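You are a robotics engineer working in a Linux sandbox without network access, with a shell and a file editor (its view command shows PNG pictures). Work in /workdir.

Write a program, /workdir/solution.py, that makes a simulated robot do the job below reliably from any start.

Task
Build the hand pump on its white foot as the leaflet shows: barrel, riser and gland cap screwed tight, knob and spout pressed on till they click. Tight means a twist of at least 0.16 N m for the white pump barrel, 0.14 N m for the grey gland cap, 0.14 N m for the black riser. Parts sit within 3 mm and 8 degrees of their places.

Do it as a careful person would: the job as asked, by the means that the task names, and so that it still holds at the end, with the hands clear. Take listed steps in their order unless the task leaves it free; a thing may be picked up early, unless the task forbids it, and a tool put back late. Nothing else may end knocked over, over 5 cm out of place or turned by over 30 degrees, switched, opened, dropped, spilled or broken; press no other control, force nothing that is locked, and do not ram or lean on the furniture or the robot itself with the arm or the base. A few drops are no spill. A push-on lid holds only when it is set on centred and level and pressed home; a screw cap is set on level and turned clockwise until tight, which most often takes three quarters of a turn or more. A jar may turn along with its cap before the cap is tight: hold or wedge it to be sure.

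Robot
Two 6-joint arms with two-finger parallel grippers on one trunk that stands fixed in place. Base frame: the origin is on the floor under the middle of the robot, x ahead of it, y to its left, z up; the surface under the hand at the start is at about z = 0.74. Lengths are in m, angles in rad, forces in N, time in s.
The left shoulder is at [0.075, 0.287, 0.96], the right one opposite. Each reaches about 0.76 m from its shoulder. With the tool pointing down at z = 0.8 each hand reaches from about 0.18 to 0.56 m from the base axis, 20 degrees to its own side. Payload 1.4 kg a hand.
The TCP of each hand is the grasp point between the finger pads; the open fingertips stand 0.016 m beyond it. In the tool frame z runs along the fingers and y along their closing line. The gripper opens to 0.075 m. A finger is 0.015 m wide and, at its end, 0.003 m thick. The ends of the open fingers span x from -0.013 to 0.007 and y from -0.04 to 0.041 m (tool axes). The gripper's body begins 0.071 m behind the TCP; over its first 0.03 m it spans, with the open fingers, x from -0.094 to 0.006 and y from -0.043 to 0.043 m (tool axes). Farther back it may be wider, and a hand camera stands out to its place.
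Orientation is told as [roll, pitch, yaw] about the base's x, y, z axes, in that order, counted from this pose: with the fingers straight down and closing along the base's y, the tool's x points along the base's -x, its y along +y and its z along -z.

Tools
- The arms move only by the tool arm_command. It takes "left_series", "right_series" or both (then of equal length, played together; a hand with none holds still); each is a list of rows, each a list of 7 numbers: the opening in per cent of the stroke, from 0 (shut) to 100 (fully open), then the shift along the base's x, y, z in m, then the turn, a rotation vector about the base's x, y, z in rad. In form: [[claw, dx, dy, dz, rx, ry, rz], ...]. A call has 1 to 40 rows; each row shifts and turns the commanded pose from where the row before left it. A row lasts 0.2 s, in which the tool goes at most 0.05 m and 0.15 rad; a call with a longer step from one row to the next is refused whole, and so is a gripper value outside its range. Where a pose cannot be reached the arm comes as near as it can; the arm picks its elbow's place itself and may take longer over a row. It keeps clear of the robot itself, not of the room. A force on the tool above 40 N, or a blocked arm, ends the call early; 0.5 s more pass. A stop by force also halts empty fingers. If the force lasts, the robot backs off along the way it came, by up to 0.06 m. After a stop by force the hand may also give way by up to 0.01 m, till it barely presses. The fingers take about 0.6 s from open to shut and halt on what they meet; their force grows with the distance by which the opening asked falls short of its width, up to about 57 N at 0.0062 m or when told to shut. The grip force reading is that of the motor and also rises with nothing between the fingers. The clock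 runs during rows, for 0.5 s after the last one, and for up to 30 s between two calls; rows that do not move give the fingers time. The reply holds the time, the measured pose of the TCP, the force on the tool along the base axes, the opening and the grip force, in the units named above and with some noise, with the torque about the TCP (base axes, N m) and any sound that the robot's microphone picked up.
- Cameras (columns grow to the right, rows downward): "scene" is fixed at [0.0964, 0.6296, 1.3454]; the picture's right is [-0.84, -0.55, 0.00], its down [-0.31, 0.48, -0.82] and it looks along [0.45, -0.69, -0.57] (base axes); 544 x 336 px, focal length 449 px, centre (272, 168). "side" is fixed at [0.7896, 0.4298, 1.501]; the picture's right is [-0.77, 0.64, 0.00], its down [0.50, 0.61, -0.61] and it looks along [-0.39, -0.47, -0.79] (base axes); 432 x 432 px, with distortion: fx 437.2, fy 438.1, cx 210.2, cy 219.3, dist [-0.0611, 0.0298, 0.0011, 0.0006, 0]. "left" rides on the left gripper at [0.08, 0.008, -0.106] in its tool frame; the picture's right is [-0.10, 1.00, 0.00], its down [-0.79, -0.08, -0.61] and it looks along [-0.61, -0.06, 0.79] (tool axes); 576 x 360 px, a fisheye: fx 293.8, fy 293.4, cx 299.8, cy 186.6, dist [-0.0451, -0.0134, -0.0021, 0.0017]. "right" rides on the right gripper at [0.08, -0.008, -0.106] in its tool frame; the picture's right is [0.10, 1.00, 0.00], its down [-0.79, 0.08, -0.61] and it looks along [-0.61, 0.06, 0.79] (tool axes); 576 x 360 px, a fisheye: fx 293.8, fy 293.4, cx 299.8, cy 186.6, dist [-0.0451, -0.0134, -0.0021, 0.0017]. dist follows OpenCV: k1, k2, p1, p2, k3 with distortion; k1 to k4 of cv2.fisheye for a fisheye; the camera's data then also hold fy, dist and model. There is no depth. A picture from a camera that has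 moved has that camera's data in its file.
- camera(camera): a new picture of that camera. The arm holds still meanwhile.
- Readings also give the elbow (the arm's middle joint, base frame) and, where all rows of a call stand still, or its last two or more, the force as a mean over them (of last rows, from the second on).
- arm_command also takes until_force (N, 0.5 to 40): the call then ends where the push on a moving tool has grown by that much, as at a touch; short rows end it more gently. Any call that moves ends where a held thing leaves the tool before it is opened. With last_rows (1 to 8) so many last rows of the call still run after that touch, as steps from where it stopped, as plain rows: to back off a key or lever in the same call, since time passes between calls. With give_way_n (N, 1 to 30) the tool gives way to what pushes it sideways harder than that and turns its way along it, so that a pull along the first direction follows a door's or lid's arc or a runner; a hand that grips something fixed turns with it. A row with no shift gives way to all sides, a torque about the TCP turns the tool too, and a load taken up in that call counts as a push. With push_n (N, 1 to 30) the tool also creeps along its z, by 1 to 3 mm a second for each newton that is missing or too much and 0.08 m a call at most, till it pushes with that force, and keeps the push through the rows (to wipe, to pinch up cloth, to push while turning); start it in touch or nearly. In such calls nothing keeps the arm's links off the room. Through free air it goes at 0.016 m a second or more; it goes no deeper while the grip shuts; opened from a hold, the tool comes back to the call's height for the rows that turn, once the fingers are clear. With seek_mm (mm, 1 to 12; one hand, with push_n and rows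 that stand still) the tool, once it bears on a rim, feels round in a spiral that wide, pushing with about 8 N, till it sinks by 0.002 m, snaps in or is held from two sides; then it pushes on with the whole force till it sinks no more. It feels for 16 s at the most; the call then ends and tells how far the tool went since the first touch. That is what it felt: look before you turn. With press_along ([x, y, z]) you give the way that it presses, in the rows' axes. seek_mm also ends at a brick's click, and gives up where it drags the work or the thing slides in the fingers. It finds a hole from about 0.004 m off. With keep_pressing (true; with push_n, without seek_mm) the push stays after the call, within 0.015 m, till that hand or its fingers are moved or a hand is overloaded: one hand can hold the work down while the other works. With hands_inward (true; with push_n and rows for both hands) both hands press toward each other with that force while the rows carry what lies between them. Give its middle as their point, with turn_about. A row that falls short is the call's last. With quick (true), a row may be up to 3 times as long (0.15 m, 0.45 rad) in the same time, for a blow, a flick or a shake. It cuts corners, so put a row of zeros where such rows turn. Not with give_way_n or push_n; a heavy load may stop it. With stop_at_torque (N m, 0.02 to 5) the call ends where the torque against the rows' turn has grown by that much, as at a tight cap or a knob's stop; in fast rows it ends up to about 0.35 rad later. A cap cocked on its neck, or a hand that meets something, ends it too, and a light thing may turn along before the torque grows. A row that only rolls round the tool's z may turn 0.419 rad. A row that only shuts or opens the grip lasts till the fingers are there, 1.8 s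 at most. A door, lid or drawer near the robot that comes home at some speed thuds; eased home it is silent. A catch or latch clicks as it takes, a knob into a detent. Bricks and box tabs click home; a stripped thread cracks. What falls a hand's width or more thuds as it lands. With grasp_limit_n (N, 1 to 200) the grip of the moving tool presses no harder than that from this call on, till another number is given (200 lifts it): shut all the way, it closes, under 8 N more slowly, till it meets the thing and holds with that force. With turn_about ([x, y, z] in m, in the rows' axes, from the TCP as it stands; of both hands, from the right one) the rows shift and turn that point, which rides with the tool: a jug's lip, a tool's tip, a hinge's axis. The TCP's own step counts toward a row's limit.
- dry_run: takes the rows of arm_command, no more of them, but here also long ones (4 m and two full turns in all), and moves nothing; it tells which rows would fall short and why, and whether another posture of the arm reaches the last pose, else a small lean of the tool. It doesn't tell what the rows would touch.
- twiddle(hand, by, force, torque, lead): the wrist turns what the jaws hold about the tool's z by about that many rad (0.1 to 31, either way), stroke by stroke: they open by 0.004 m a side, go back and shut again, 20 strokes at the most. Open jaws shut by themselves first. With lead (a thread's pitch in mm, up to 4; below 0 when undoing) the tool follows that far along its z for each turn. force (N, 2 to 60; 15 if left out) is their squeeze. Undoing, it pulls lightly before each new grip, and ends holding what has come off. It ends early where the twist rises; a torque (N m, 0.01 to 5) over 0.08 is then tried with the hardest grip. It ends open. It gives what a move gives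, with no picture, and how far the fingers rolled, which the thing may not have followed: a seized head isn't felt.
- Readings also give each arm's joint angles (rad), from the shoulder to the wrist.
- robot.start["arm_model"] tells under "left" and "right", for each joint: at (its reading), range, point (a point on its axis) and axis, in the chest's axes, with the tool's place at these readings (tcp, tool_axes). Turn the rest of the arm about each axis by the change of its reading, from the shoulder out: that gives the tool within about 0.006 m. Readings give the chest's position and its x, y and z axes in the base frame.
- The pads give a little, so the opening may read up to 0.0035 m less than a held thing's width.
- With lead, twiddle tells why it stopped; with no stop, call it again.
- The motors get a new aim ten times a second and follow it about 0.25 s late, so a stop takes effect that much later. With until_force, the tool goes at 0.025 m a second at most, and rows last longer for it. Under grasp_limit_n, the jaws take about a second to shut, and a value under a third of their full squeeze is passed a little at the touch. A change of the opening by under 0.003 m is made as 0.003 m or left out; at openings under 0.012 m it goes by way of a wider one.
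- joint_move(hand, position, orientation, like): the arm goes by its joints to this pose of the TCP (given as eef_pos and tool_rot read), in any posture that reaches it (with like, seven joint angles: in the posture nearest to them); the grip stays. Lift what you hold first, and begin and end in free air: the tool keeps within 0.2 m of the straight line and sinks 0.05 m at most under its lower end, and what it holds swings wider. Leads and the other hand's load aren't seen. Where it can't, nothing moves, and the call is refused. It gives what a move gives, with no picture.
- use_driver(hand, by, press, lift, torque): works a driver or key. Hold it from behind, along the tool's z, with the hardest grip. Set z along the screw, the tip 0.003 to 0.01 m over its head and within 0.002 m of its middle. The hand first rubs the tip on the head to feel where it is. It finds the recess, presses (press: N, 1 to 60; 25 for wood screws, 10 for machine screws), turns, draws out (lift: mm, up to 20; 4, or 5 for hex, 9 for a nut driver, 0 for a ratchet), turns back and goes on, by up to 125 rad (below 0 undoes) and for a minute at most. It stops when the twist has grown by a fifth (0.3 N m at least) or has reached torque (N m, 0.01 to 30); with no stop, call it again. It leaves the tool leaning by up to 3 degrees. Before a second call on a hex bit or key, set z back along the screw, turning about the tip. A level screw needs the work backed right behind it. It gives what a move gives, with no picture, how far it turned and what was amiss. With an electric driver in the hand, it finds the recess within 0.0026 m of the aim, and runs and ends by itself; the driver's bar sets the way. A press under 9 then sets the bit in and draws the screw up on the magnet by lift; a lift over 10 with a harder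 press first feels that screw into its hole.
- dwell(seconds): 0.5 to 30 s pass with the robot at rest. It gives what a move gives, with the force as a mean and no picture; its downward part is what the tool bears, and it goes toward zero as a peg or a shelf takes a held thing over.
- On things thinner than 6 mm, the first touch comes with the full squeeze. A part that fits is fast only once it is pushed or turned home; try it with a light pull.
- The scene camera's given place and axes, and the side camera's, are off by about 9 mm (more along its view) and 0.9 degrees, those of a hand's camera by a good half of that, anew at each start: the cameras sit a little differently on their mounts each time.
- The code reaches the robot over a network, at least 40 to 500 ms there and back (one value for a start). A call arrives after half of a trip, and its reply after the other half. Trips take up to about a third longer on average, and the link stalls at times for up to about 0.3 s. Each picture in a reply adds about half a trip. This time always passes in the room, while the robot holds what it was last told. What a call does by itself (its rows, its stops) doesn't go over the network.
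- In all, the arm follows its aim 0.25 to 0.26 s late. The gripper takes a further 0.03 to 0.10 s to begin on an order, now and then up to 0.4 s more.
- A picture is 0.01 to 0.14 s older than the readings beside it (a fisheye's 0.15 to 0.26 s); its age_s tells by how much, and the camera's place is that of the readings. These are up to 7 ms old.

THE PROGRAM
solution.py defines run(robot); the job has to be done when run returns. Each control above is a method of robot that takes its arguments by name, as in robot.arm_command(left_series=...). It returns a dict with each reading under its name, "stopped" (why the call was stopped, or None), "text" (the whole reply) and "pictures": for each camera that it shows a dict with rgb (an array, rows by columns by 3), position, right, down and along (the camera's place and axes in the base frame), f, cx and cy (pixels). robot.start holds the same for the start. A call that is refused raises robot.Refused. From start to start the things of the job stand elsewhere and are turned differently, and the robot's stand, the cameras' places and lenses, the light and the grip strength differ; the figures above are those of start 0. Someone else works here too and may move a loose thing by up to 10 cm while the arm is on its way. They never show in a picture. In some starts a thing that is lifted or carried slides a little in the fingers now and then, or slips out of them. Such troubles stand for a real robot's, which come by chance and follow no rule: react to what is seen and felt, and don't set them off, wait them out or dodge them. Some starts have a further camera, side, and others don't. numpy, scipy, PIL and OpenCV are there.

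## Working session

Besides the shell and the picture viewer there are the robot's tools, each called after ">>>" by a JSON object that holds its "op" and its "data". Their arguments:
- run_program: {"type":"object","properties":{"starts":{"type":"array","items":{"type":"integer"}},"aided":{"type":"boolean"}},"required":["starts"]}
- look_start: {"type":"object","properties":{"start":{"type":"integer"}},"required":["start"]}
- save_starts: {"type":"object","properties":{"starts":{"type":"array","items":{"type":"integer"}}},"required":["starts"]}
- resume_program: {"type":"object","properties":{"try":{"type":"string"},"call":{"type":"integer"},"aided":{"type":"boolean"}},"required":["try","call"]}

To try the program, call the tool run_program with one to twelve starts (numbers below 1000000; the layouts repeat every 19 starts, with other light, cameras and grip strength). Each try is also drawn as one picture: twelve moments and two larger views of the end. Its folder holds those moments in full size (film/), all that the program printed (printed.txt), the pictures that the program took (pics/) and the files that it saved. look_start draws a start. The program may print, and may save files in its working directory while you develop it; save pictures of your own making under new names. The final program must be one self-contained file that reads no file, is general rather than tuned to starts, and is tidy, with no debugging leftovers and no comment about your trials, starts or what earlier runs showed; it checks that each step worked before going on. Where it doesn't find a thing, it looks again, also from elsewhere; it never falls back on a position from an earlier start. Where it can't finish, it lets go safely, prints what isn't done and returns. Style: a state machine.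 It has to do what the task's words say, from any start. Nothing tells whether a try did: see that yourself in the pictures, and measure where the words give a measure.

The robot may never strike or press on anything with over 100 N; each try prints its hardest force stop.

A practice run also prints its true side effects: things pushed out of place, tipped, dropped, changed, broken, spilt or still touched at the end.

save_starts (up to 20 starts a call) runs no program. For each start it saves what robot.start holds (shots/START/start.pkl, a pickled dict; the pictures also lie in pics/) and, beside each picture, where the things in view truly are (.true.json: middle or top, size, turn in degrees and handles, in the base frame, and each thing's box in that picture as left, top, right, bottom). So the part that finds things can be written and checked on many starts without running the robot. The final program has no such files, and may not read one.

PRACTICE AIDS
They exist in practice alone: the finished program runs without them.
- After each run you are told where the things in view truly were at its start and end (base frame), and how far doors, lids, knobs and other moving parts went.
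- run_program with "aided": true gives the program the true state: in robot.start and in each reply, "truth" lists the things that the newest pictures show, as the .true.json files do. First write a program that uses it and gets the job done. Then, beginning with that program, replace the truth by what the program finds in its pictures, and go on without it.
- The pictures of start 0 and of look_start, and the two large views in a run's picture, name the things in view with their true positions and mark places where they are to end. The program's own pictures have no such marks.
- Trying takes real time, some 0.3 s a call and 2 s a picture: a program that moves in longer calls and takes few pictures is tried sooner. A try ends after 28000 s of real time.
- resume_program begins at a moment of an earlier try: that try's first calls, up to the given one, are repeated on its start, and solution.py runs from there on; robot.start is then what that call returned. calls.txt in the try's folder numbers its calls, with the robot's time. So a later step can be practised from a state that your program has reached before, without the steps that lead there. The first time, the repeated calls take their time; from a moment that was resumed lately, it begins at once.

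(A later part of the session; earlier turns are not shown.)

View /workdir/runs/054_start209/film.png

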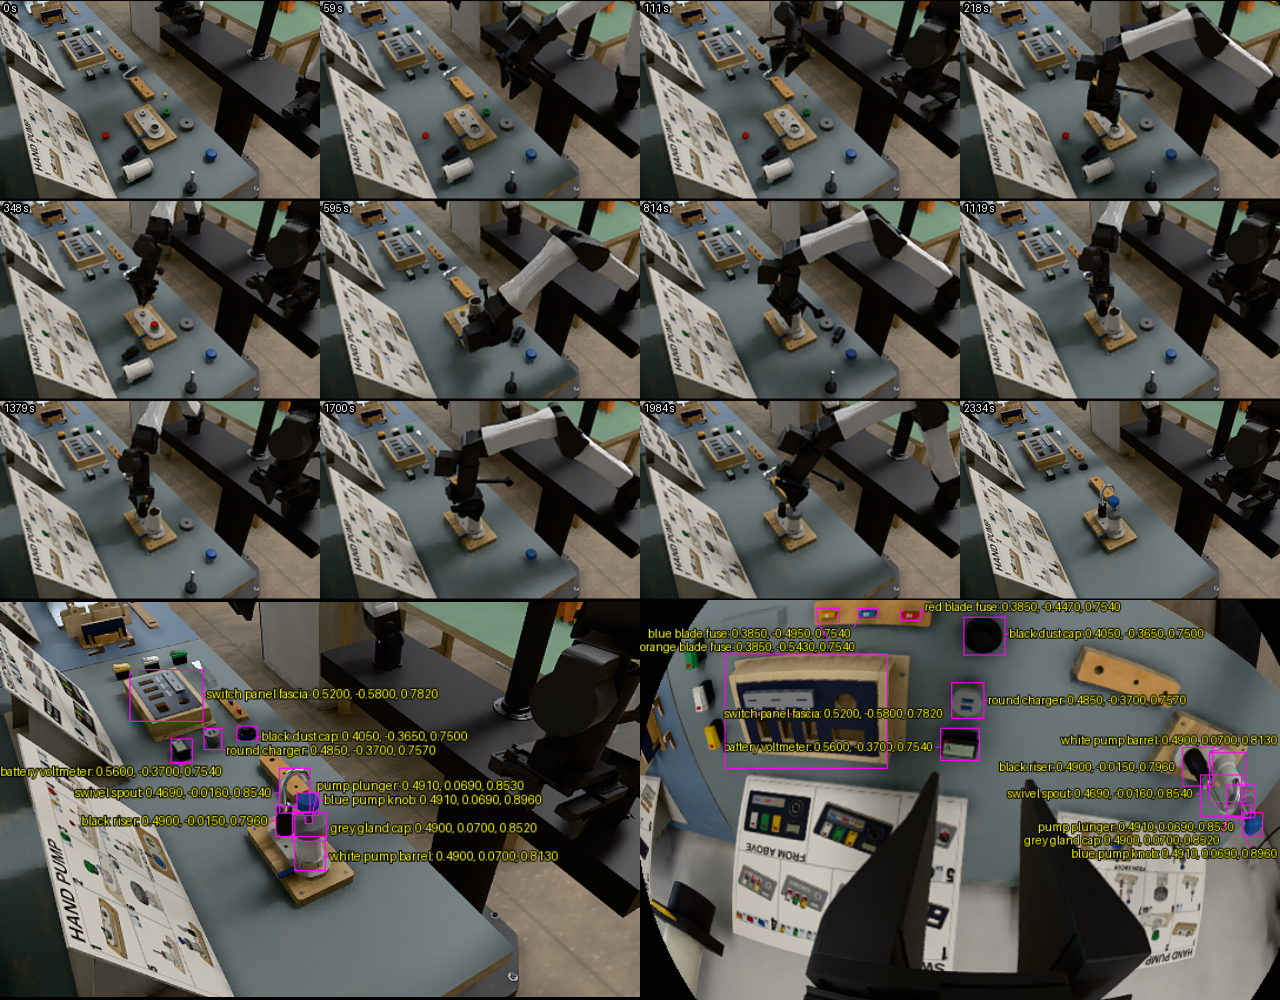

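>>> {"op": "run_program", "data": {"starts": [221,222,224,225,227,230]}}

```text
start 221: the program ran to its end; ended at 2214 s after 832 calls; force stops 0; side effects: none; picture: runs/055_start221/film.png
truly, at the start (base frame, m): green strainer middle [0.326, 0.199, 0.751], turned -123.0 degrees; red inlet valve middle [0.37, 0.047, 0.751], turned -2.0 degrees; yellow outlet valve middle [0.371, 0.116, 0.751], turned -24.0 degrees; pump plunger middle [0.413, 0.238, 0.782], turned 143.0 degrees; white pump barrel middle [0.462, 0.379, 0.764], turned -176.0 degrees; black riser middle [0.536, -0.032, 0.757], turned -177.0 degrees; grey gland cap middle [0.521, 0.305, 0.749], turned -8.0 degrees; blue pump knob middle [0.604, 0.268, 0.753], turned 113.0 degrees; swivel spout middle [0.547, -0.166, 0.748], turned 5.0 degrees; blue blade fuse middle [0.385, -0.395, 0.754], turned -90.0 degrees; red blade fuse middle [0.385, -0.347, 0.754], turned -90.0 degrees; orange blade fuse middle [0.385, -0.443, 0.754], turned -90.0 degrees; black dust cap middle [0.405, -0.265, 0.75], turned -90.0 degrees; round charger middle [0.485, -0.27, 0.757], turned -90.0 degrees; switch panel fascia middle [0.52, -0.48, 0.782], turned -90.0 degrees; battery voltmeter middle [0.56, -0.27, 0.754], turned -90.0 degrees
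truly, at the end (base frame, m): green strainer middle [0.489, 0.17, 0.781], turned -119.0 degrees; red inlet valve middle [0.489, 0.17, 0.79], turned -96.0 degrees; yellow outlet valve middle [0.49, 0.085, 0.782], turned -23.0 degrees; pump plunger middle [0.49, 0.17, 0.853], turned 127.0 degrees; white pump barrel middle [0.49, 0.17, 0.813], turned 75.0 degrees; black riser middle [0.49, 0.085, 0.796], turned -137.0 degrees; grey gland cap middle [0.49, 0.17, 0.852], turned -26.0 degrees; blue pump knob middle [0.49, 0.17, 0.896], turned 97.0 degrees; swivel spout middle [0.469, 0.085, 0.854], turned -91.0 degrees; red blade fuse middle [0.385, -0.347, 0.754], turned -90.0 degrees; blue blade fuse middle [0.385, -0.395, 0.754], turned -90.0 degrees; orange blade fuse middle [0.385, -0.443, 0.754], turned -90.0 degrees; black dust cap middle [0.405, -0.265, 0.75], turned -90.0 degrees; round charger middle [0.485, -0.27, 0.757], turned -90.0 degrees; switch panel fascia middle [0.52, -0.48, 0.782], turned -90.0 degrees; battery voltmeter middle [0.56, -0.27, 0.754], turned -90.0 degrees

start 222: the program ran to its end; ended at 1874 s after 774 calls; force stops 0; side effects: none; picture: runs/055_start222/film.png
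truly, at the start (base frame, m): green strainer middle [0.534, -0.209, 0.751], turned 112.0 degrees; red inlet valve middle [0.654, -0.075, 0.751], turned -120.0 degrees; yellow outlet valve middle [0.578, -0.365, 0.751], turned 70.0 degrees; pump plunger middle [0.451, -0.042, 0.782], turned -66.0 degrees; white pump barrel middle [0.65, 0.079, 0.764], turned -102.0 degrees; black riser middle [0.612, -0.205, 0.757], turned 148.0 degrees; grey gland cap middle [0.5, 0.167, 0.749], turned -91.0 degrees; blue pump knob middle [0.453, 0.238, 0.753], turned 27.0 degrees; swivel spout middle [0.368, -0.313, 0.746], turned 117.0 degrees; black dust cap middle [0.455, -0.415, 0.75], turned -90.0 degrees; round charger middle [0.535, -0.42, 0.757], turned -90.0 degrees; red blade fuse middle [0.435, -0.497, 0.754], turned -90.0 degrees; battery voltmeter middle [0.61, -0.42, 0.754], turned -90.0 degrees; blue blade fuse middle [0.435, -0.545, 0.754], turned -90.0 degrees; orange blade fuse middle [0.435, -0.593, 0.754], turned -90.0 degrees
truly, at the end (base frame, m): red inlet valve middle [0.539, 0.02, 0.79], turned -108.0 degrees; yellow outlet valve middle [0.539, -0.065, 0.782], turned 115.0 degrees; pump plunger middle [0.54, 0.02, 0.853], turned -53.0 degrees; white pump barrel middle [0.54, 0.02, 0.813], turned 136.0 degrees; black riser middle [0.54, -0.065, 0.796], turned -103.0 degrees; grey gland cap middle [0.54, 0.02, 0.852], turned -107.0 degrees; blue pump knob middle [0.54, 0.02, 0.896], turned 11.0 degrees; swivel spout middle [0.519, -0.066, 0.854], turned -87.0 degrees; black dust cap middle [0.455, -0.415, 0.75], turned -90.0 degrees; red blade fuse middle [0.435, -0.497, 0.754], turned -90.0 degrees; blue blade fuse middle [0.435, -0.545, 0.754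], turned -90.0 degrees; round charger middle [0.535, -0.42, 0.757], turned -90.0 degrees; orange blade fuse middle [0.435, -0.593, 0.754], turned -90.0 degrees; cable cleat middle [0.17, 0.641, 1.209], turned -70.0 degrees; battery voltmeter middle [0.61, -0.42, 0.754], turned -90.0 degrees; switch panel fascia middle [0.57, -0.63, 0.782], turned -90.0 degrees

start 224: the program ran to its end; ended at 2249 s after 831 calls; force stops 0; side effects: none; picture: runs/055_start224/film.png
truly, at the start (base frame, m): green strainer middle [0.505, 0.284, 0.751], turned 20.0 degrees; red inlet valve middle [0.582, 0.044, 0.751], turned -175.0 degrees; yellow outlet valve middle [0.331, 0.031, 0.751], turned 40.0 degrees; pump plunger middle [0.349, 0.105, 0.782], turned -158.0 degrees; white pump barrel middle [0.612, 0.308, 0.764], turned 168.0 degrees; black riser middle [0.588, 0.129, 0.757], turned 77.0 degrees; grey gland cap middle [0.523, 0.409, 0.749], turned -70.0 degrees; blue pump knob middle [0.443, 0.284, 0.753], turned -12.0 degrees; swivel spout middle [0.638, -0.077, 0.748], turned 119.0 degrees; black dust cap middle [0.405, -0.265, 0.75], turned -90.0 degrees; round charger middle [0.485, -0.27, 0.757], turned -90.0 degrees; red blade fuse middle [0.385, -0.347, 0.754], turned -90.0 degrees; blue blade fuse middle [0.385, -0.395, 0.754], turned -90.0 degrees; battery voltmeter middle [0.56, -0.27, 0.754], turned -90.0 degrees
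truly, at the end (base frame, m): green strainer middle [0.489, 0.169, 0.781], turned 2.0 degrees; red inlet valve middle [0.489, 0.169, 0.79], turned -159.0 degrees; yellow outlet valve middle [0.491, 0.085, 0.782], turned -23.0 degrees; pump plunger middle [0.49, 0.17, 0.853], turned -145.0 degrees; white pump barrel middle [0.49, 0.17, 0.813], turned -125.0 degrees; black riser middle [0.49, 0.085, 0.796], turned 111.0 degrees; grey gland cap middle [0.49, 0.17, 0.852], turned -99.0 degrees; blue pump knob middle [0.49, 0.17, 0.896], turned -26.0 degrees; swivel spout middle [0.469, 0.086, 0.854], turned -93.0 degrees; blue blade fuse middle [0.385, -0.395, 0.754], turned -90.0 degrees; red blade fuse middle [0.385, -0.347, 0.754], turned -90.0 degrees; orange blade fuse middle [0.385, -0.443, 0.754], turned -90.0 degrees; black dust cap middle [0.405, -0.265, 0.75], turned -90.0 degrees; round charger middle [0.485, -0.27, 0.757], turned -90.0 degrees; switch panel fascia middle [0.52, -0.48, 0.782], turned -90.0 degrees; battery voltmeter middle [0.56, -0.27, 0.754], turned -90.0 degrees

start 225: the program ran to its end; ended at 2241 s after 797 calls; force stops 0; side effects: none; picture: runs/055_start225/film.png
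truly, at the start (base frame, m): green strainer middle [0.625, -0.055, 0.751], turned 97.0 degrees; red inlet valve middle [0.382, -0.039, 0.751], turned -109.0 degrees; yellow outlet valve middle [0.583, 0.075, 0.751], turned -171.0 degrees; pump plunger middle [0.381, 0.33, 0.782], turned -115.0 degrees; white pump barrel middle [0.616, 0.257, 0.764], turned 12.0 degrees; black riser middle [0.378, 0.067, 0.757], turned 72.0 degrees; grey gland cap middle [0.435, 0.237, 0.749], turned -175.0 degrees; blue pump knob middle [0.519, 0.204, 0.753], turned -166.0 degrees; swivel spout middle [0.465, -0.168, 0.748], turned 62.0 degrees; red blade fuse middle [0.385, -0.447, 0.754], turned -90.0 degrees; blue blade fuse middle [0.385, -0.495, 0.754], turned -90.0 degrees; orange blade fuse middle [0.385, -0.543, 0.754], turned -90.0 degrees; black dust cap middle [0.405, -0.365, 0.75], turned -90.0 degrees; round charger middle [0.485, -0.37, 0.757], turned -90.0 degrees; switch panel fascia middle [0.52, -0.58, 0.782], turned -90.0 degrees; battery voltmeter middle [0.56, -0.37, 0.754], turned -90.0 degrees
truly, at the end (base frame, m): green strainer middle [0.49, 0.069, 0.781], turned 113.0 degrees; red inlet valve middle [0.491, 0.069, 0.79], turned -22.0 degrees; yellow outlet valve middle [0.49, -0.015, 0.782], turned -173.0 degrees; pump plunger middle [0.49, 0.07, 0.853], turned -151.0 degrees; white pump barrel middle [0.49, 0.07, 0.813], turned -165.0 degrees; black riser middle [0.49, -0.015, 0.796], turned 6.0 degrees; grey gland cap middle [0.49, 0.07, 0.852], turned 150.0 degrees; blue pump knob middle [0.49, 0.07, 0.896], turned 178.0 degrees; swivel spout middle [0.469, -0.016, 0.854], turned -89.0 degrees; black dust cap middle [0.405, -0.365, 0.75],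 turned -90.0 degrees; red blade fuse middle [0.385, -0.447, 0.754], turned -90.0 degrees; blue blade fuse middle [0.385, -0.495, 0.754], turned -90.0 degrees; round charger middle [0.485, -0.37, 0.757], turned -90.0 degrees; orange blade fuse middle [0.385, -0.543, 0.754], turned -90.0 degrees; battery voltmeter middle [0.56, -0.37, 0.754], turned -90.0 degrees; switch panel fascia middle [0.52, -0.58, 0.782], turned -90.0 degrees

start 227: the program ran to its end; ended at 1982 s after 823 calls; force stops 0; side effects: none; picture: runs/055_start227/film.png
truly, at the start (base frame, m): green strainer middle [0.599, 0.203, 0.751], turned -91.0 degrees; red inlet valve middle [0.39, 0.09, 0.751], turned 148.0 degrees; yellow outlet valve middle [0.338, -0.045, 0.751], turned 162.0 degrees; pump plunger middle [0.616, 0.054, 0.782], turned 110.0 degrees; white pump barrel middle [0.57, 0.271, 0.764], turned -171.0 degrees; black riser middle [0.597, -0.201, 0.757], turned 54.0 degrees; grey gland cap middle [0.343, 0.362, 0.749], turned -62.0 degrees; blue pump knob middle [0.33, 0.057, 0.753], turned 140.0 degrees; swivel spout middle [0.506, -0.068, 0.748], turned 147.0 degrees; black dust cap middle [0.405, -0.315, 0.75], turned -90.0 degrees; round charger middle [0.485, -0.32, 0.757], turned -90.0 degrees; red blade fuse middle [0.385, -0.397, 0.754], turned -90.0 degrees; battery voltmeter middle [0.56, -0.32, 0.754], turned -90.0 degrees
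truly, at the end (base frame, m): green strainer middle [0.49, 0.12, 0.781], turned -106.0 degrees; red inlet valve middle [0.489, 0.12, 0.79], turned 132.0 degrees; yellow outlet valve middle [0.49, 0.035, 0.782], turned 148.0 degrees; pump plunger middle [0.49, 0.121, 0.853], turned 110.0 degrees; white pump barrel middle [0.49, 0.12, 0.813], turned -132.0 degrees; black riser middle [0.49, 0.035, 0.796], turned -164.0 degrees; grey gland cap middle [0.49, 0.12, 0.852], turned -104.0 degrees; blue pump knob middle [0.49, 0.121, 0.896], turned 155.0 degrees; swivel spout middle [0.469, 0.036, 0.854], turned -93.0 degrees; red blade fuse middle [0.385, -0.397, 0.754], turned -90.0 degrees; blue blade fuse middle [0.385, -0.445, 0.754], turned -90.0 degrees; black dust cap middle [0.405, -0.315, 0.75], turned -90.0 degrees; orange blade fuse middle [0.385, -0.493, 0.754], turned -90.0 degrees; round charger middle [0.485, -0.32, 0.757], turned -90.0 degrees; switch panel fascia middle [0.52, -0.53, 0.782], turned -90.0 degrees; battery voltmeter middle [0.56, -0.32, 0.754], turned -90.0 degrees

start 230: the program ran to its end; ended at 3198 s after 869 calls; force stops 0; side effects: pump barrel on the floor; picture: runs/055_start230/film.png
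truly, at the start (base frame, m): green strainer middle [0.589, 0.021, 0.751], turned 178.0 degrees; red inlet valve middle [0.538, -0.233, 0.751], turned 53.0 degrees; yellow outlet valve middle [0.297, -0.117, 0.751], turned 31.0 degrees; pump plunger middle [0.687, -0.165, 0.782], turned 155.0 degrees; white pump barrel middle [0.384, -0.055, 0.764], turned -128.0 degrees; black riser middle [0.394, -0.253, 0.757], turned -149.0 degrees; grey gland cap middle [0.527, 0.049, 0.749], turned -46.0 degrees; blue pump knob middle [0.659, 0.086, 0.753], turned 115.0 degrees; swivel spout middle [0.427, -0.345, 0.748], turned 101.0 degrees; round charger middle [0.187, -0.428, 0.757], turned -135.0 degrees; black dust cap middle [0.134, -0.368, 0.75], turned -135.0 degrees; battery voltmeter middle [0.24, -0.481, 0.754], turned -135.0 degrees; leaflet middle [0.626, -0.448, 0.873], turned -129.0 degrees
truly, at the end (base frame, m): green strainer middle [0.501, -0.12, 0.781], turned 162.0 degrees; red inlet valve middle [0.501, -0.12, 0.79], turned 79.0 degrees; yellow outlet valve middle [0.441, -0.181, 0.782], turned -2.0 degrees; pump plunger middle [0.687, -0.165, 0.782], turned 155.0 degrees; white pump barrel middle [0.832, 0.252, 0.024], turned -122.0 degrees; black riser middle [0.394, -0.253, 0.757], turned -149.0 degrees; grey gland cap middle [0.527, 0.049, 0.749], turned -46.0 degrees; blue pump knob middle [0.659, 0.086, 0.753], turned 115.0 degrees; swivel spout middle [0.427, -0.345, 0.748], turned 101.0 degrees; battery voltmeter middle [0.24, -0.481, 0.754], turned -135.0 degrees; round charger middle [0.187, -0.428, 0.757], turned -135.0 degrees; leaflet middle [0.626, -0.448, 0.873], turned -129.0 degrees; black dust cap middle [0.134, -0.368, 0.75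], turned -135.0 degrees; switch panel fascia middle [0.064, -0.601, 0.782], turned -135.0 degrees
Not done: white barrel, black riser, plunger, grey gland cap, blue knob, spout. Last trouble: it is no longer there.
```

View /workdir/runs/055_start230/film.png

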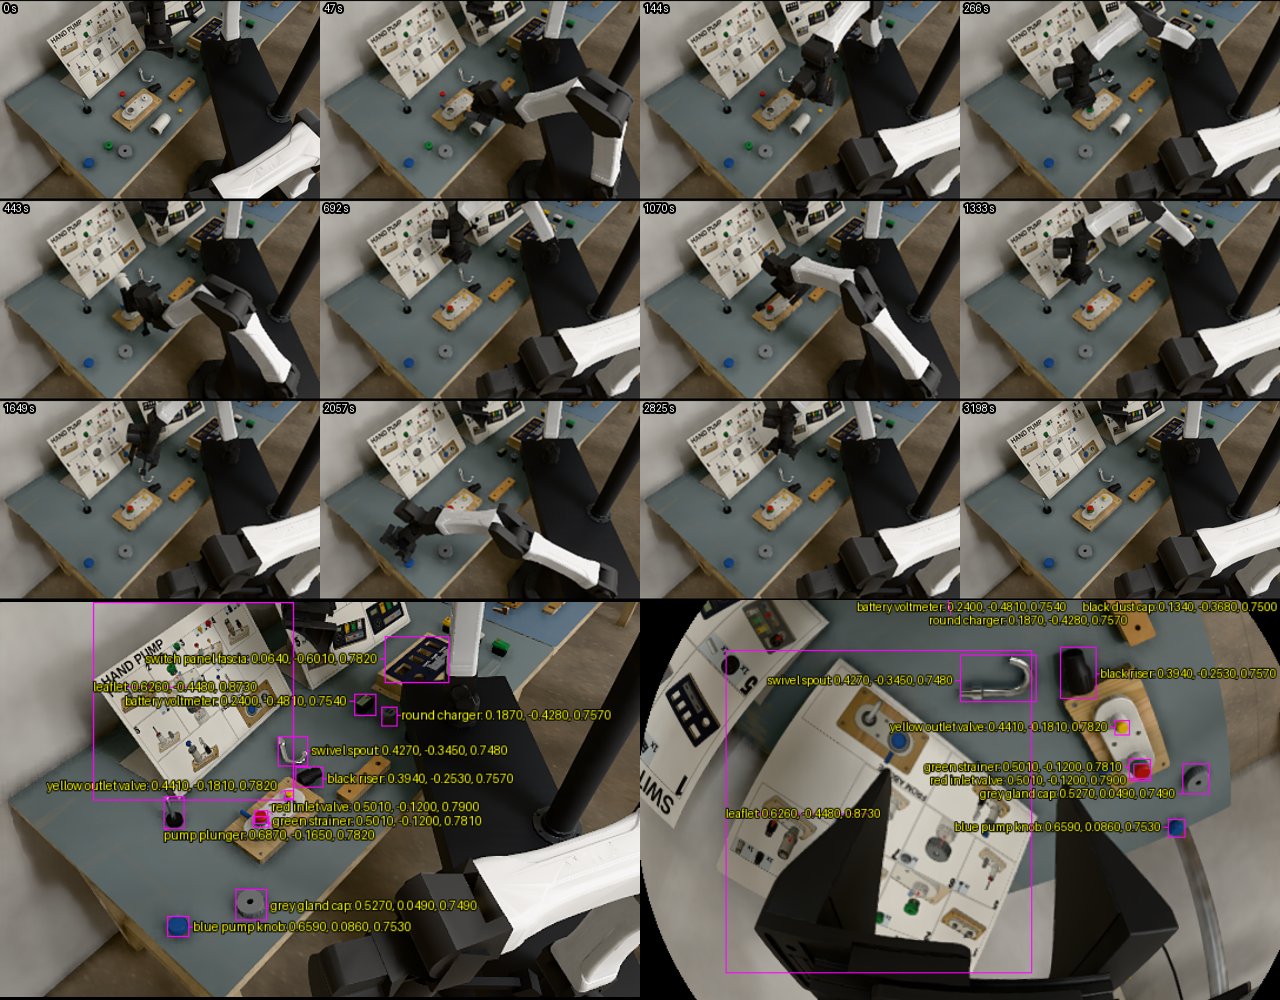

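```bash
cd /workdir && ls runs/055_start230/pics | head -120 | tr '\n' ' '; echo; sed -n 130,330p runs/055_start230/calls.txt | awk '{printf "%s:%s%s ", $1,$2,substr($4,1,1)}'; echo; cat dev/show.py; cat dev/res.py; cat dev/whole.py
```

```text
000_left.json 000_left.png 000_right.json 000_right.png 000_scene.json 000_scene.png 000_side.json 000_side.png 003_left.json 003_left.png 005_left.json 005_left.png 006_left.json 006_left.png 008_left.json 008_left.png 011_left.json 011_left.png 014_left.json 014_left.png 016_left.json 016_left.png 020_left.json 020_left.png 023_left.json 023_left.png 026_left.json 026_left.png 029_left.json 029_left.png 031_left.json 031_left.png 034_left.json 034_left.png 037_left.json 037_left.png 040_left.json 040_left.png 044_right.json 044_right.png 045_right.json 045_right.png 046_right.json 046_right.png 049_right.json 049_right.png 051_right.json 051_right.png 054_right.json 054_right.png 058_right.json 058_right.png 061_right.json 061_right.png 063_right.json 063_right.png 066_right.json 066_right.png 068_right.json 068_right.png 071_right.json 071_right.png 074_right.json 074_right.png 076_right.json 076_right.png 079_right.json 079_right.png 083_left.json 083_left.png 089_left.json 089_left.png 094_left.json 094_left.png 096_left.json 096_left.png 104_left.json 104_left.png 107_left.json 107_left.png 111_right.json 111_right.png 116_right.json 116_right.png 121_right.json 121_right.png 123_right.json 123_right.png 133_right.json 133_right.png 136_right.json 136_right.png 138_right.json 138_right.png 143_right.json 143_right.png 147_right.json 147_right.png 150_right.json 150_right.png 158_right.json 158_right.png 161_right.json 161_right.png 163_right.json 163_right.png 165_right.json 165_right.png 168_right.json 168_right.png 170_right.json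 170_right.png 172_right.json 172_right.png 174_right.json 174_right.png 178_left.json 178_left.png 181_left.json 181_left.png 
130:350.2a 131:350.3c 132:354.1a 133:354.2c 134:358.0a 135:358.1c 136:364.8a 137:365.0c 138:368.5a 139:368.7c 140:374.9a 141:375.0c 142:388.6a 143:394.5a 144:394.6c 145:396.7a 146:399.0a 147:399.1c 148:402.0a 149:403.2a 150:404.9a 151:407.3a 152:407.4c 153:418.8a 154:418.9c 155:423.1a 156:423.2c 157:427.3a 158:433.9a 159:434.0c 160:438.7a 161:438.8c 162:443.3a 163:450.2a 164:450.3c 165:453.8a 166:454.0c 167:457.4a 168:463.0a 169:463.1c 170:468.4a 171:468.6c 172:473.9a 173:478.2a 174:478.4c 175:481.9a 176:482.0c 177:485.5a 178:488.6a 179:491.1a 180:493.6a 181:495.2a 182:496.5a 183:498.3a 184:499.6a 185:500.8a 186:504.1a 187:504.2c 188:511.2a 189:514.7a 190:514.8c 191:520.8a 192:520.9c 193:531.6a 194:531.7c 195:540.7a 196:540.9c 197:544.3a 198:544.5c 199:548.2a 200:548.4c 201:560.0a 202:560.1c 203:572.8a 204:573.0c 205:583.3a 206:583.4c 207:588.5a 208:588.6c 209:600.6a 210:600.7c 211:610.7a 212:610.8c 213:619.8a 214:620.7a 215:620.8c 216:629.2a 217:635.5a 218:635.6c 219:643.9a 220:644.0c 221:652.6a 222:652.8c 223:663.6a 224:667.9a 225:668.0c 226:678.7a 227:678.9c 228:692.3a 229:692.4c 230:702.1a 231:706.8a 232:706.9c 233:713.1a 234:713.3c 235:717.0a 236:717.1c 237:724.0a 238:729.2a 239:729.3c 240:739.1a 241:745.4a 242:745.5c 243:752.7a 244:756.6a 245:756.7c 246:764.1a 247:764.2c 248:768.5a 249:768.6c 250:776.6a 251:776.8c 252:781.3a 253:781.4c 254:786.4a 255:786.6c 256:794.1a 257:794.3c 258:803.5a 259:803.7c 260:812.7a 261:814.1a 262:814.3c 263:822.3a 264:822.5c 265:833.9a 266:834.0c 267:843.4a 268:848.1a 269:848.2c 270:857.8a 271:862.3a 272:862.4c 273:868.0a 274:868.1c 275:875.7a 276:875.8c 277:889.7a 278:891.2a 279:891.3c 280:897.2a 281:897.4c 282:906.8a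 283:907.0c 284:915.7a 285:915.8c 286:922.4a 287:922.5c 288:930.7a 289:930.9c 290:941.0a 291:946.3a 292:946.5c 293:952.4a 294:952.5c 295:959.4a 296:959.5c 297:966.1a 298:966.2c 299:973.6a 300:973.8c 301:976.2a 302:976.3c 303:988.2a 304:988.3c 305:994.8a 306:997.9a 307:998.0c 308:1004.2a 309:1004.3c 310:1007.4a 311:1007.5c 312:1014.5a 313:1014.6c 314:1017.3a 315:1017.5c 316:1025.9a 317:1031.4a 318:1031.5c 319:1036.2a 320:1036.3c 321:1045.3a 322:1048.1a 323:1048.2c 324:1055.7a 325:1055.9c 326:1063.2a 327:1063.4c 328:1070.3a 329:1070.5c 330:1079.5a 
# show.py run call[,call..] [R] [scale]: pictures with the model's outlines
from util import *
foot,REC,built=pickle.load(open(glob.glob('/workdir/runs/%s_*/log.pkl'%sys.argv[1] if '_' not in sys.argv[1] else '/workdir/runs/%s/log.pkl'%sys.argv[1])[0],'rb'))
by={p.name:p for p in PARTS};ims=[];s=float(sys.argv[4]) if len(sys.argv)>4 else 1.3
for n in map(int,sys.argv[2].split(',')):
    d=min(REC,key=lambda d:abs(d['n']-n));v=unpack(d);B=[Body(FOOT,foot)]+[Body(by[k].shape,x) for k,x in d.get('things',built).items() if not d['hold'] or k!=d['hold'][0]]
    at=None
    if d['hold']:
        p=by[d['hold'][0]];B.insert(0,Body(p.shape,v.pose@inverse(d['mount'])@d['hold'][1]));at=apply(B[0].pose,p.shape.middle*.5)
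    print(d['n'],d['hand'],d['q'].round(2),d['ok'])
    R=int(sys.argv[3]) if len(sys.argv)>3 else 0
    L=[apply(b.pose,v.outline(b,[c for c in B if c is not b])[0]) for b in B]
    ims.append(draw(v,[],s,at if R else None,R,pts=L))
sheet(ims,2 if len(ims)>1 else 1)
# res.py run ck [stop_todo]: writes a solution.py that resumes from a checkpoint
import sys,re
run,ck=sys.argv[1:3];left=sys.argv[3] if len(sys.argv)>3 else '0'
open('/workdir/solution.py','w').write('''import sys;sys.path.insert(0,'/workdir/dev')
from hook import *
def run(robot):
    j=restore(Counting(robot),'/workdir/runs/%s/%s.ck');drive(j,j.next_part,lambda j,s:len(j.troubles)>7 or 0<len(j.todo)<=%s);save(j)
'''%(run,ck,left))
print(run,re.search(r'\[(\d+)\] CK %s\n'%ck,open('/workdir/runs/%s/log.txt'%run).read()).group(1))
import sys;sys.path.insert(0,'/workdir/dev')
from hook import *
def run(robot):
    j=Job(Counting(robot));drive(j,j.survey,lambda j,s:len(j.troubles)>7);save(j)
```

```bash
cd /workdir && ls runs/055_start230/pics/*.png | xargs -n1 basename | sed -n 50,100p | tr '\n' ' '; cat mont.py | head -20; cat runs/055_start230/pics/181_left.json
```

```text
150_right.png 158_right.png 161_right.png 163_right.png 165_right.png 168_right.png 170_right.png 172_right.png 174_right.png 178_left.png 181_left.png 186_left.png 189_left.png 191_right.png 194_left.png 196_right.png 200_left.png 202_right.png 205_left.png 208_right.png 211_left.png 213_right.png 225_left.png 228_right.png 231_right.png 233_right.png 235_right.png 237_right.png 240_right.png 242_right.png 244_right.png 247_right.png 249_right.png 251_right.png 253_right.png 257_right.png 260_left.png 262_left.png 265_left.png 268_right.png 270_right.png 273_right.png 276_left.png 278_left.png 280_left.png 284_right.png 287_left.png 290_right.png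 292_right.png 295_right.png 297_right.png import sys,cv2,numpy as np,glob,os
# mont.py out cols scale rot files...
out,cols,sc,rot=sys.argv[1],int(sys.argv[2]),float(sys.argv[3]),int(sys.argv[4]);ims=[]
for f in sys.argv[5:]:
    im=cv2.imread(f)
    if rot and ('left' in f or 'right' in f): im=im[::-1,::-1]
    im=cv2.resize(im,(int(576*sc),int(360*sc)),interpolation=cv2.INTER_CUBIC if sc>1 else cv2.INTER_AREA);cv2.putText(im,os.path.basename(f)[:-4],(5,18),0,.6,(0,255,255),1);ims.append(im)
while len(ims)%cols: ims.append(ims[0]*0)
cv2.imwrite(out,np.vstack([np.hstack(ims[i:i+cols]) for i in range(0,len(ims),cols)]))
{"position": [0.3612, -0.0495, 0.9277], "right": [0.6888, -0.7082, 0.155], "down": [-0.7232, -0.6857, 0.0817], "along": [0.0484, -0.1684, -0.9845], "f": 293.8, "cx": 299.8, "cy": 186.6, "fy": 293.4, "dist": [-0.0451, -0.0134, -0.0021, 0.0017], "model": "fisheye", "age_s": 0.232}
```

```bash
cd /workdir/runs/055_start230/pics && python /workdir/mont.py /workdir/v/a.png 3 0.85 0 178_left.png 181_left.png 186_left.png 189_left.png 191_right.png 194_left.png 196_right.png 200_left.png 202_right.png 205_left.png 208_right.png 211_left.png 213_right.png 225_left.png 228_right.png
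```

```text
(no output)
```

View /workdir/v/a.png

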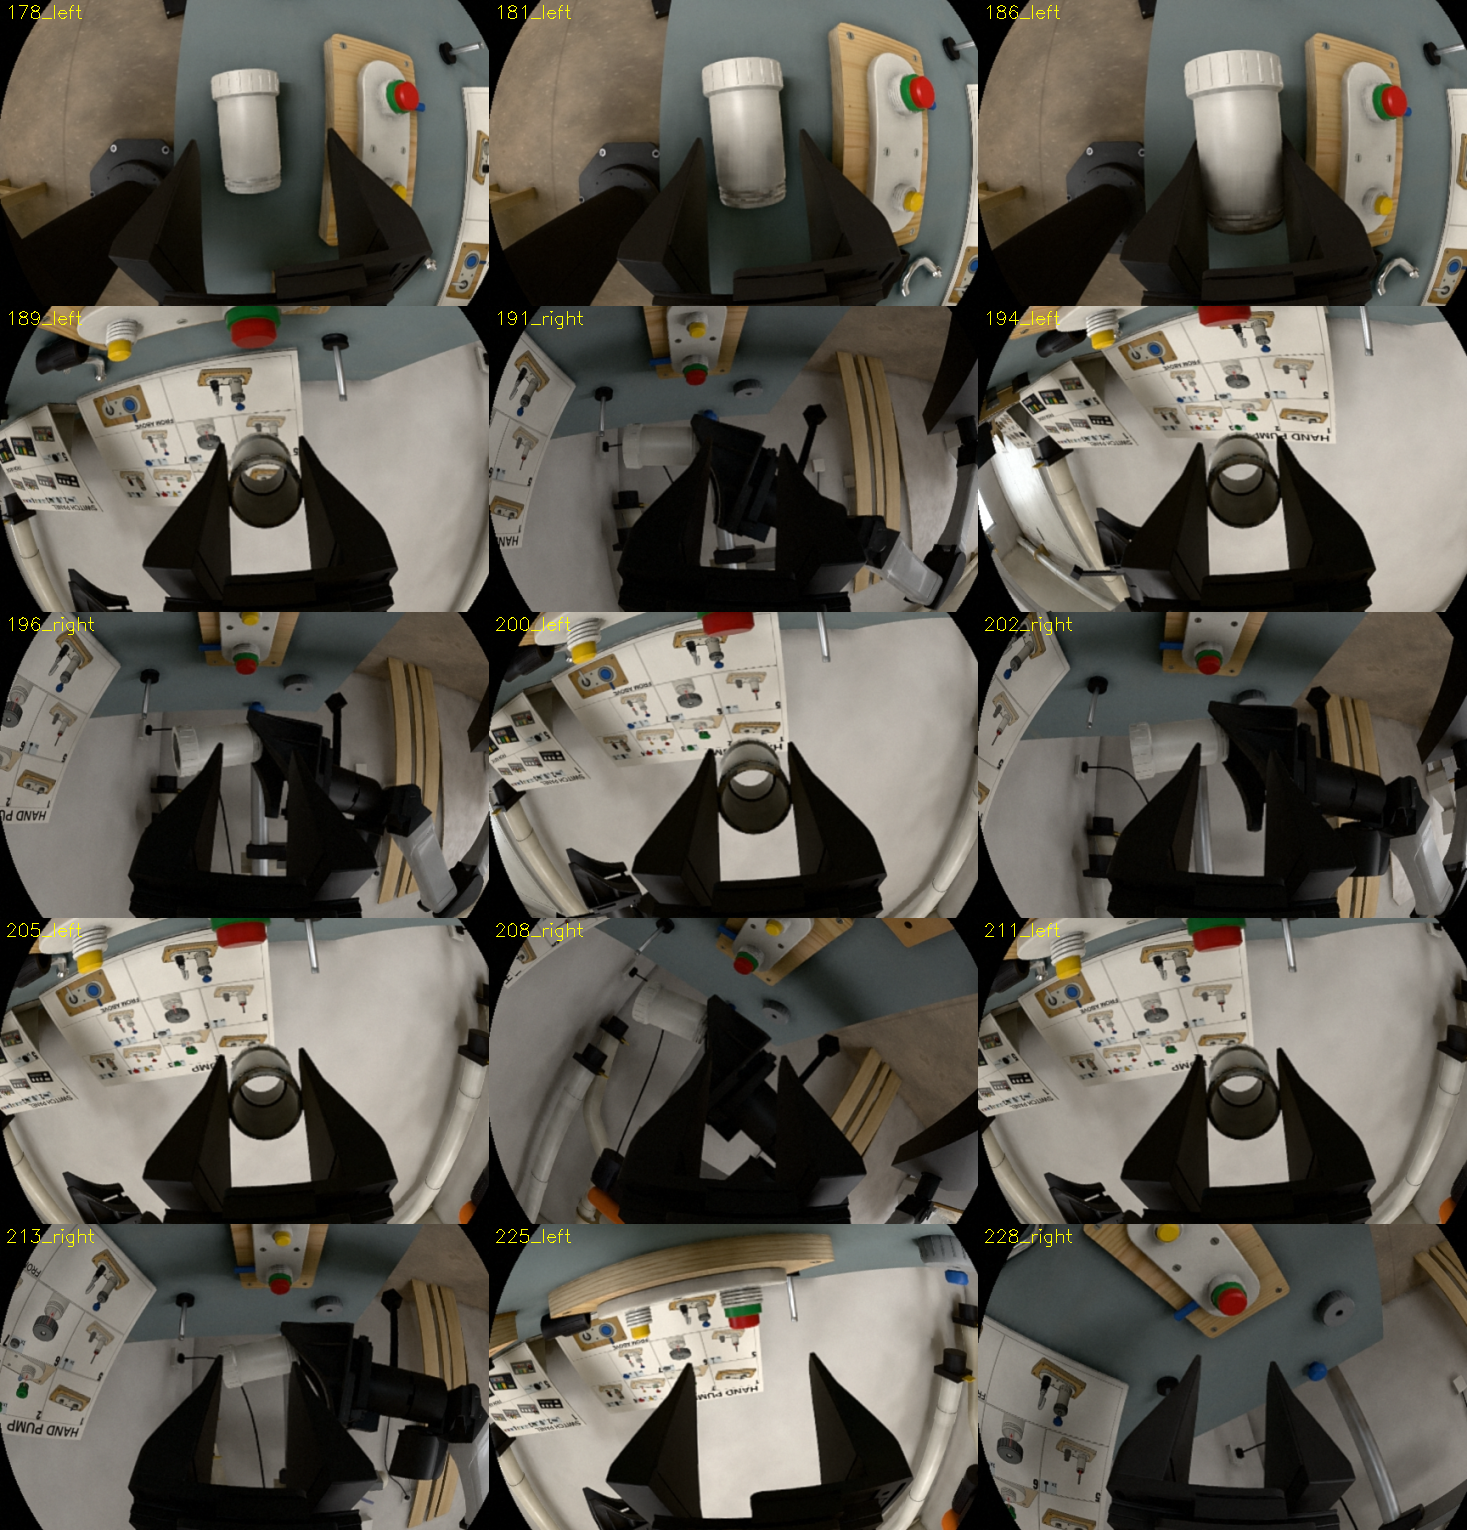

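```bash
cd /workdir && sed -n 1,140p src/70_bench.py
```

```text
# ---------------------------------------------------------------------------- the work place

@dataclass
class Hold:
    """A part in a hand, with its pose in the tool's frame."""
    part: Part
    arm: Arm
    pose: np.ndarray
    width: float

    def body(self):
        return Body(self.part.shape, self.arm.tool @ self.pose)

    def core(self):
        """Where the part's centre line passes between the pads, and its direction there."""
        point, direction = self.part.shape.core(apply(inverse(self.pose), UP * 6 * MM))
        return apply(self.pose, point), self.pose[:3, :3] @ direction

    def centre(self):
        """Moves the part into the plane midway between the fingers, as their shutting does."""
        pivot, axis = self.core()
        self.pose = shifted(turned_about(self.pose, pivot, rot_between(axis, axis * [1, 0, 1])), pivot * [0, -1, 0])


class Bench:
    """What is known of the work place, and the ways to look at it and to move through it."""
    SURE, LIKELY = 0.5, 0.44  # merits of a sighting
    PACE, CARRYING_PACE = 0.13, np.repeat([0.03, 0.06], 3)  # joint angles in a row; a part that slips shouldn't fly
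    # High poses from which a hand looks for the foot: x, y to its own side, heading and tilt in degrees.
    LOOKOUTS = ([(0.42, 0.28, 0, 15), (0.42, 0.08, -15, 20), (0.44, 0.14, -45, 25)],
                [(0.44, 0.3, 20, 25), (0.33, 0.12, -15, 10), (0.4, 0.0, -35, 25)])
    SWEEP = [(x, y, 0) for x in (-0.11, 0.12) for y in (0, 0.16, -0.16, 0.32, -0.32)]

    def __init__(self, robot):
        self.arms = {hand: Arm(robot, hand) for hand in HANDS}
        self.arms["left"].other, self.arms["right"].other = self.arms["right"], self.arms["left"]
        self.palettes = {hand: Palette() for hand in HANDS}
        self.random = np.random.default_rng(1)
        self.foot = self.ground = self.hold = None
        self.loose, self.built, self.traces, self.handled = {}, {}, {}, set()
        self.surveyed, self.charted, self.coming, self.reserved = [], [], [], []

    def bodies(self, without=None):
        """The foot and the parts on it and on the table."""
        poses = {**{part: sighting.pose for part, sighting in self.loose.items()}, **self.built}
        parts = [Body(part.shape, pose) for part, pose in poses.items() if part is not without]
        return [Body(FOOT, self.foot), *parts, *self.coming]

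    def seat(self, part, turn=0.0):
        return self.foot @ frame(rot_z(np.pi + turn), part.seat)

    def foresee(self, parts, reserved):
        """The same work place, but as if these parts also stood on their seats, and with some
        bodies near which nothing is to be laid down."""
        later = copy(self)
        later.reserved = reserved
        later.coming = [Body(part.shape, self.seat(part)) for part in parts if part not in self.built]
        return later

    def lose(self, part):
        """A part isn't where it was."""
        pose = self.built.pop(part) if part in self.built else self.loose.pop(part).pose
        self.traces[part] = apply(pose, part.shape.middle)

    # ---- room to move

    def distance(self, points, bodies):
        """How far points are from the bodies and all else but the table, as far as that matters.
        Till the table is mapped, all that is low or near the leaflet counts as taken."""
        if self.ground.field is None:
            beyond_foot = apply(inverse(self.foot), points)[..., 0]
            nearest = np.minimum(points[..., 2] - TABLE_Z - 0.09, 0.4 * (0.17 - beyond_foot))
        else:
            nearest = self.ground.distance(points) - 2 * MM
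        nearest = np.minimum(nearest, 40 * MM + LINK_GIRTH)
        for body in bodies:
            near = norm(points - body.middle) < body.shape.bound + 50 * MM
            nearest[near] = np.minimum(nearest[near], body.distance(points[near]))
        return nearest

    def room(self, arm, tools, q, widths, bodies):
        """For poses of an arm: how far it stays from everything but the table, and from the table."""
        points, links = gripper_points(tools, widths), arm.links(q)
        room = np.min([(self.distance(points, bodies) - SKIN_GIRTH).min(axis=-1), trunk_room(arm.hand, q),
                       self.distance(links, bodies).min(axis=-1) - 0.6 * LINK_GIRTH], axis=0)
        for body in bodies:
            if body.shape is PLUNGER.shape:  # its rod is so thin that it would pass between the gripper's points
                rod = apply(inverse(tools) @ body.pose, ROD)
                room = np.minimum(room, gripper_distance(rod, widths).min(axis=-1) - ROD_RADIUS)
        return room, (points[..., 2] - TABLE_Z - SKIN_GIRTH / 2).min(axis=-1)

    def apart(self, arm, tools, q):
        """For poses of an arm: how far it stays from the other one."""
        palm = np.array([(0, 0, -0.02), (-0.05, 0, -0.07), (0, 0, -0.08), (0.08, 0, -0.115)])
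        mine = np.concatenate([apply(tools, palm), arm.links(q)], axis=-2)
        others = np.vstack([apply(arm.other.tool, palm), arm.other.links(arm.other.q)])
        return norm(mine[..., None, :] - others).min(axis=(-1, -2)) - 0.125

    def path_room(self, arm, q):
        """How far the arm and what it holds stay from all things, along joint angles q."""
        tools, bodies = arm.model.tool(q), self.bodies()
        rooms = [*self.room(arm, tools, q, max(arm.width, arm.opening), bodies), self.apart(arm, tools, q) + 20 * MM]
        if self.hold and self.hold.arm is arm:
            load = apply(tools @ self.hold.pose, self.hold.part.skin[::7])
            rooms += [self.distance(load, bodies).min(axis=-1), load[..., 2].min(axis=-1) - TABLE_Z]
        elif self.hold:
            rooms.append(self.hold.body().distance(gripper_points(tools, arm.width)).min(axis=-1) - 15 * MM)
        return np.min(rooms, axis=0)

    def travel(self, arm, goal):
        """Takes an arm to these joint angles, by the least detour that leaves it room."""
        options = []
        ways = [np.array([arm.q, first, last, goal]) for first, last in product(arm.detours(arm.q), arm.detours(goal))]
        for corners in sorted(ways, key=lambda way: abs(way[[1, 2]] - way[[0, 3]]).max(axis=1).sum()):
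            path = np.vstack([corners[0], *subdivided(corners, 0.025), corners[-1]])
            room = np.minimum(self.path_room(arm, path), 30 * MM)
            wanted = np.min([room[end] - 4 * MM + 0.12 * abs(path - path[end]).max(axis=1) for end in (0, -1)], axis=0)
            if (room > np.minimum(wanted - 14 * MM, 8 * MM)).all():
                options.append(((np.minimum(wanted, 28 * MM) - room).max(), len(options), corners))
                if options[-1][0] <= 0.1 * MM * len(options):
                    break
        if not options:
            raise Trouble("no free way for the arm")
        pace = self.CARRYING_PACE if self.hold and self.hold.arm is arm else self.PACE
        if not arm.run(subdivided(min(options)[2], pace) or [goal]):
            raise Trouble("the arm was stopped on its way")

    def park(self, arm):
        goal = arm.parking()
        if abs(goal - arm.q).max() > 0.15:
            if self.ground:
                self.travel(arm, goal)
            else:
                arm.run([goal])

    def turn_to(self, hand):
        """Gives the table over to one arm."""
        self.park(self.arms[hand].other)
        return self.arms[hand]
```

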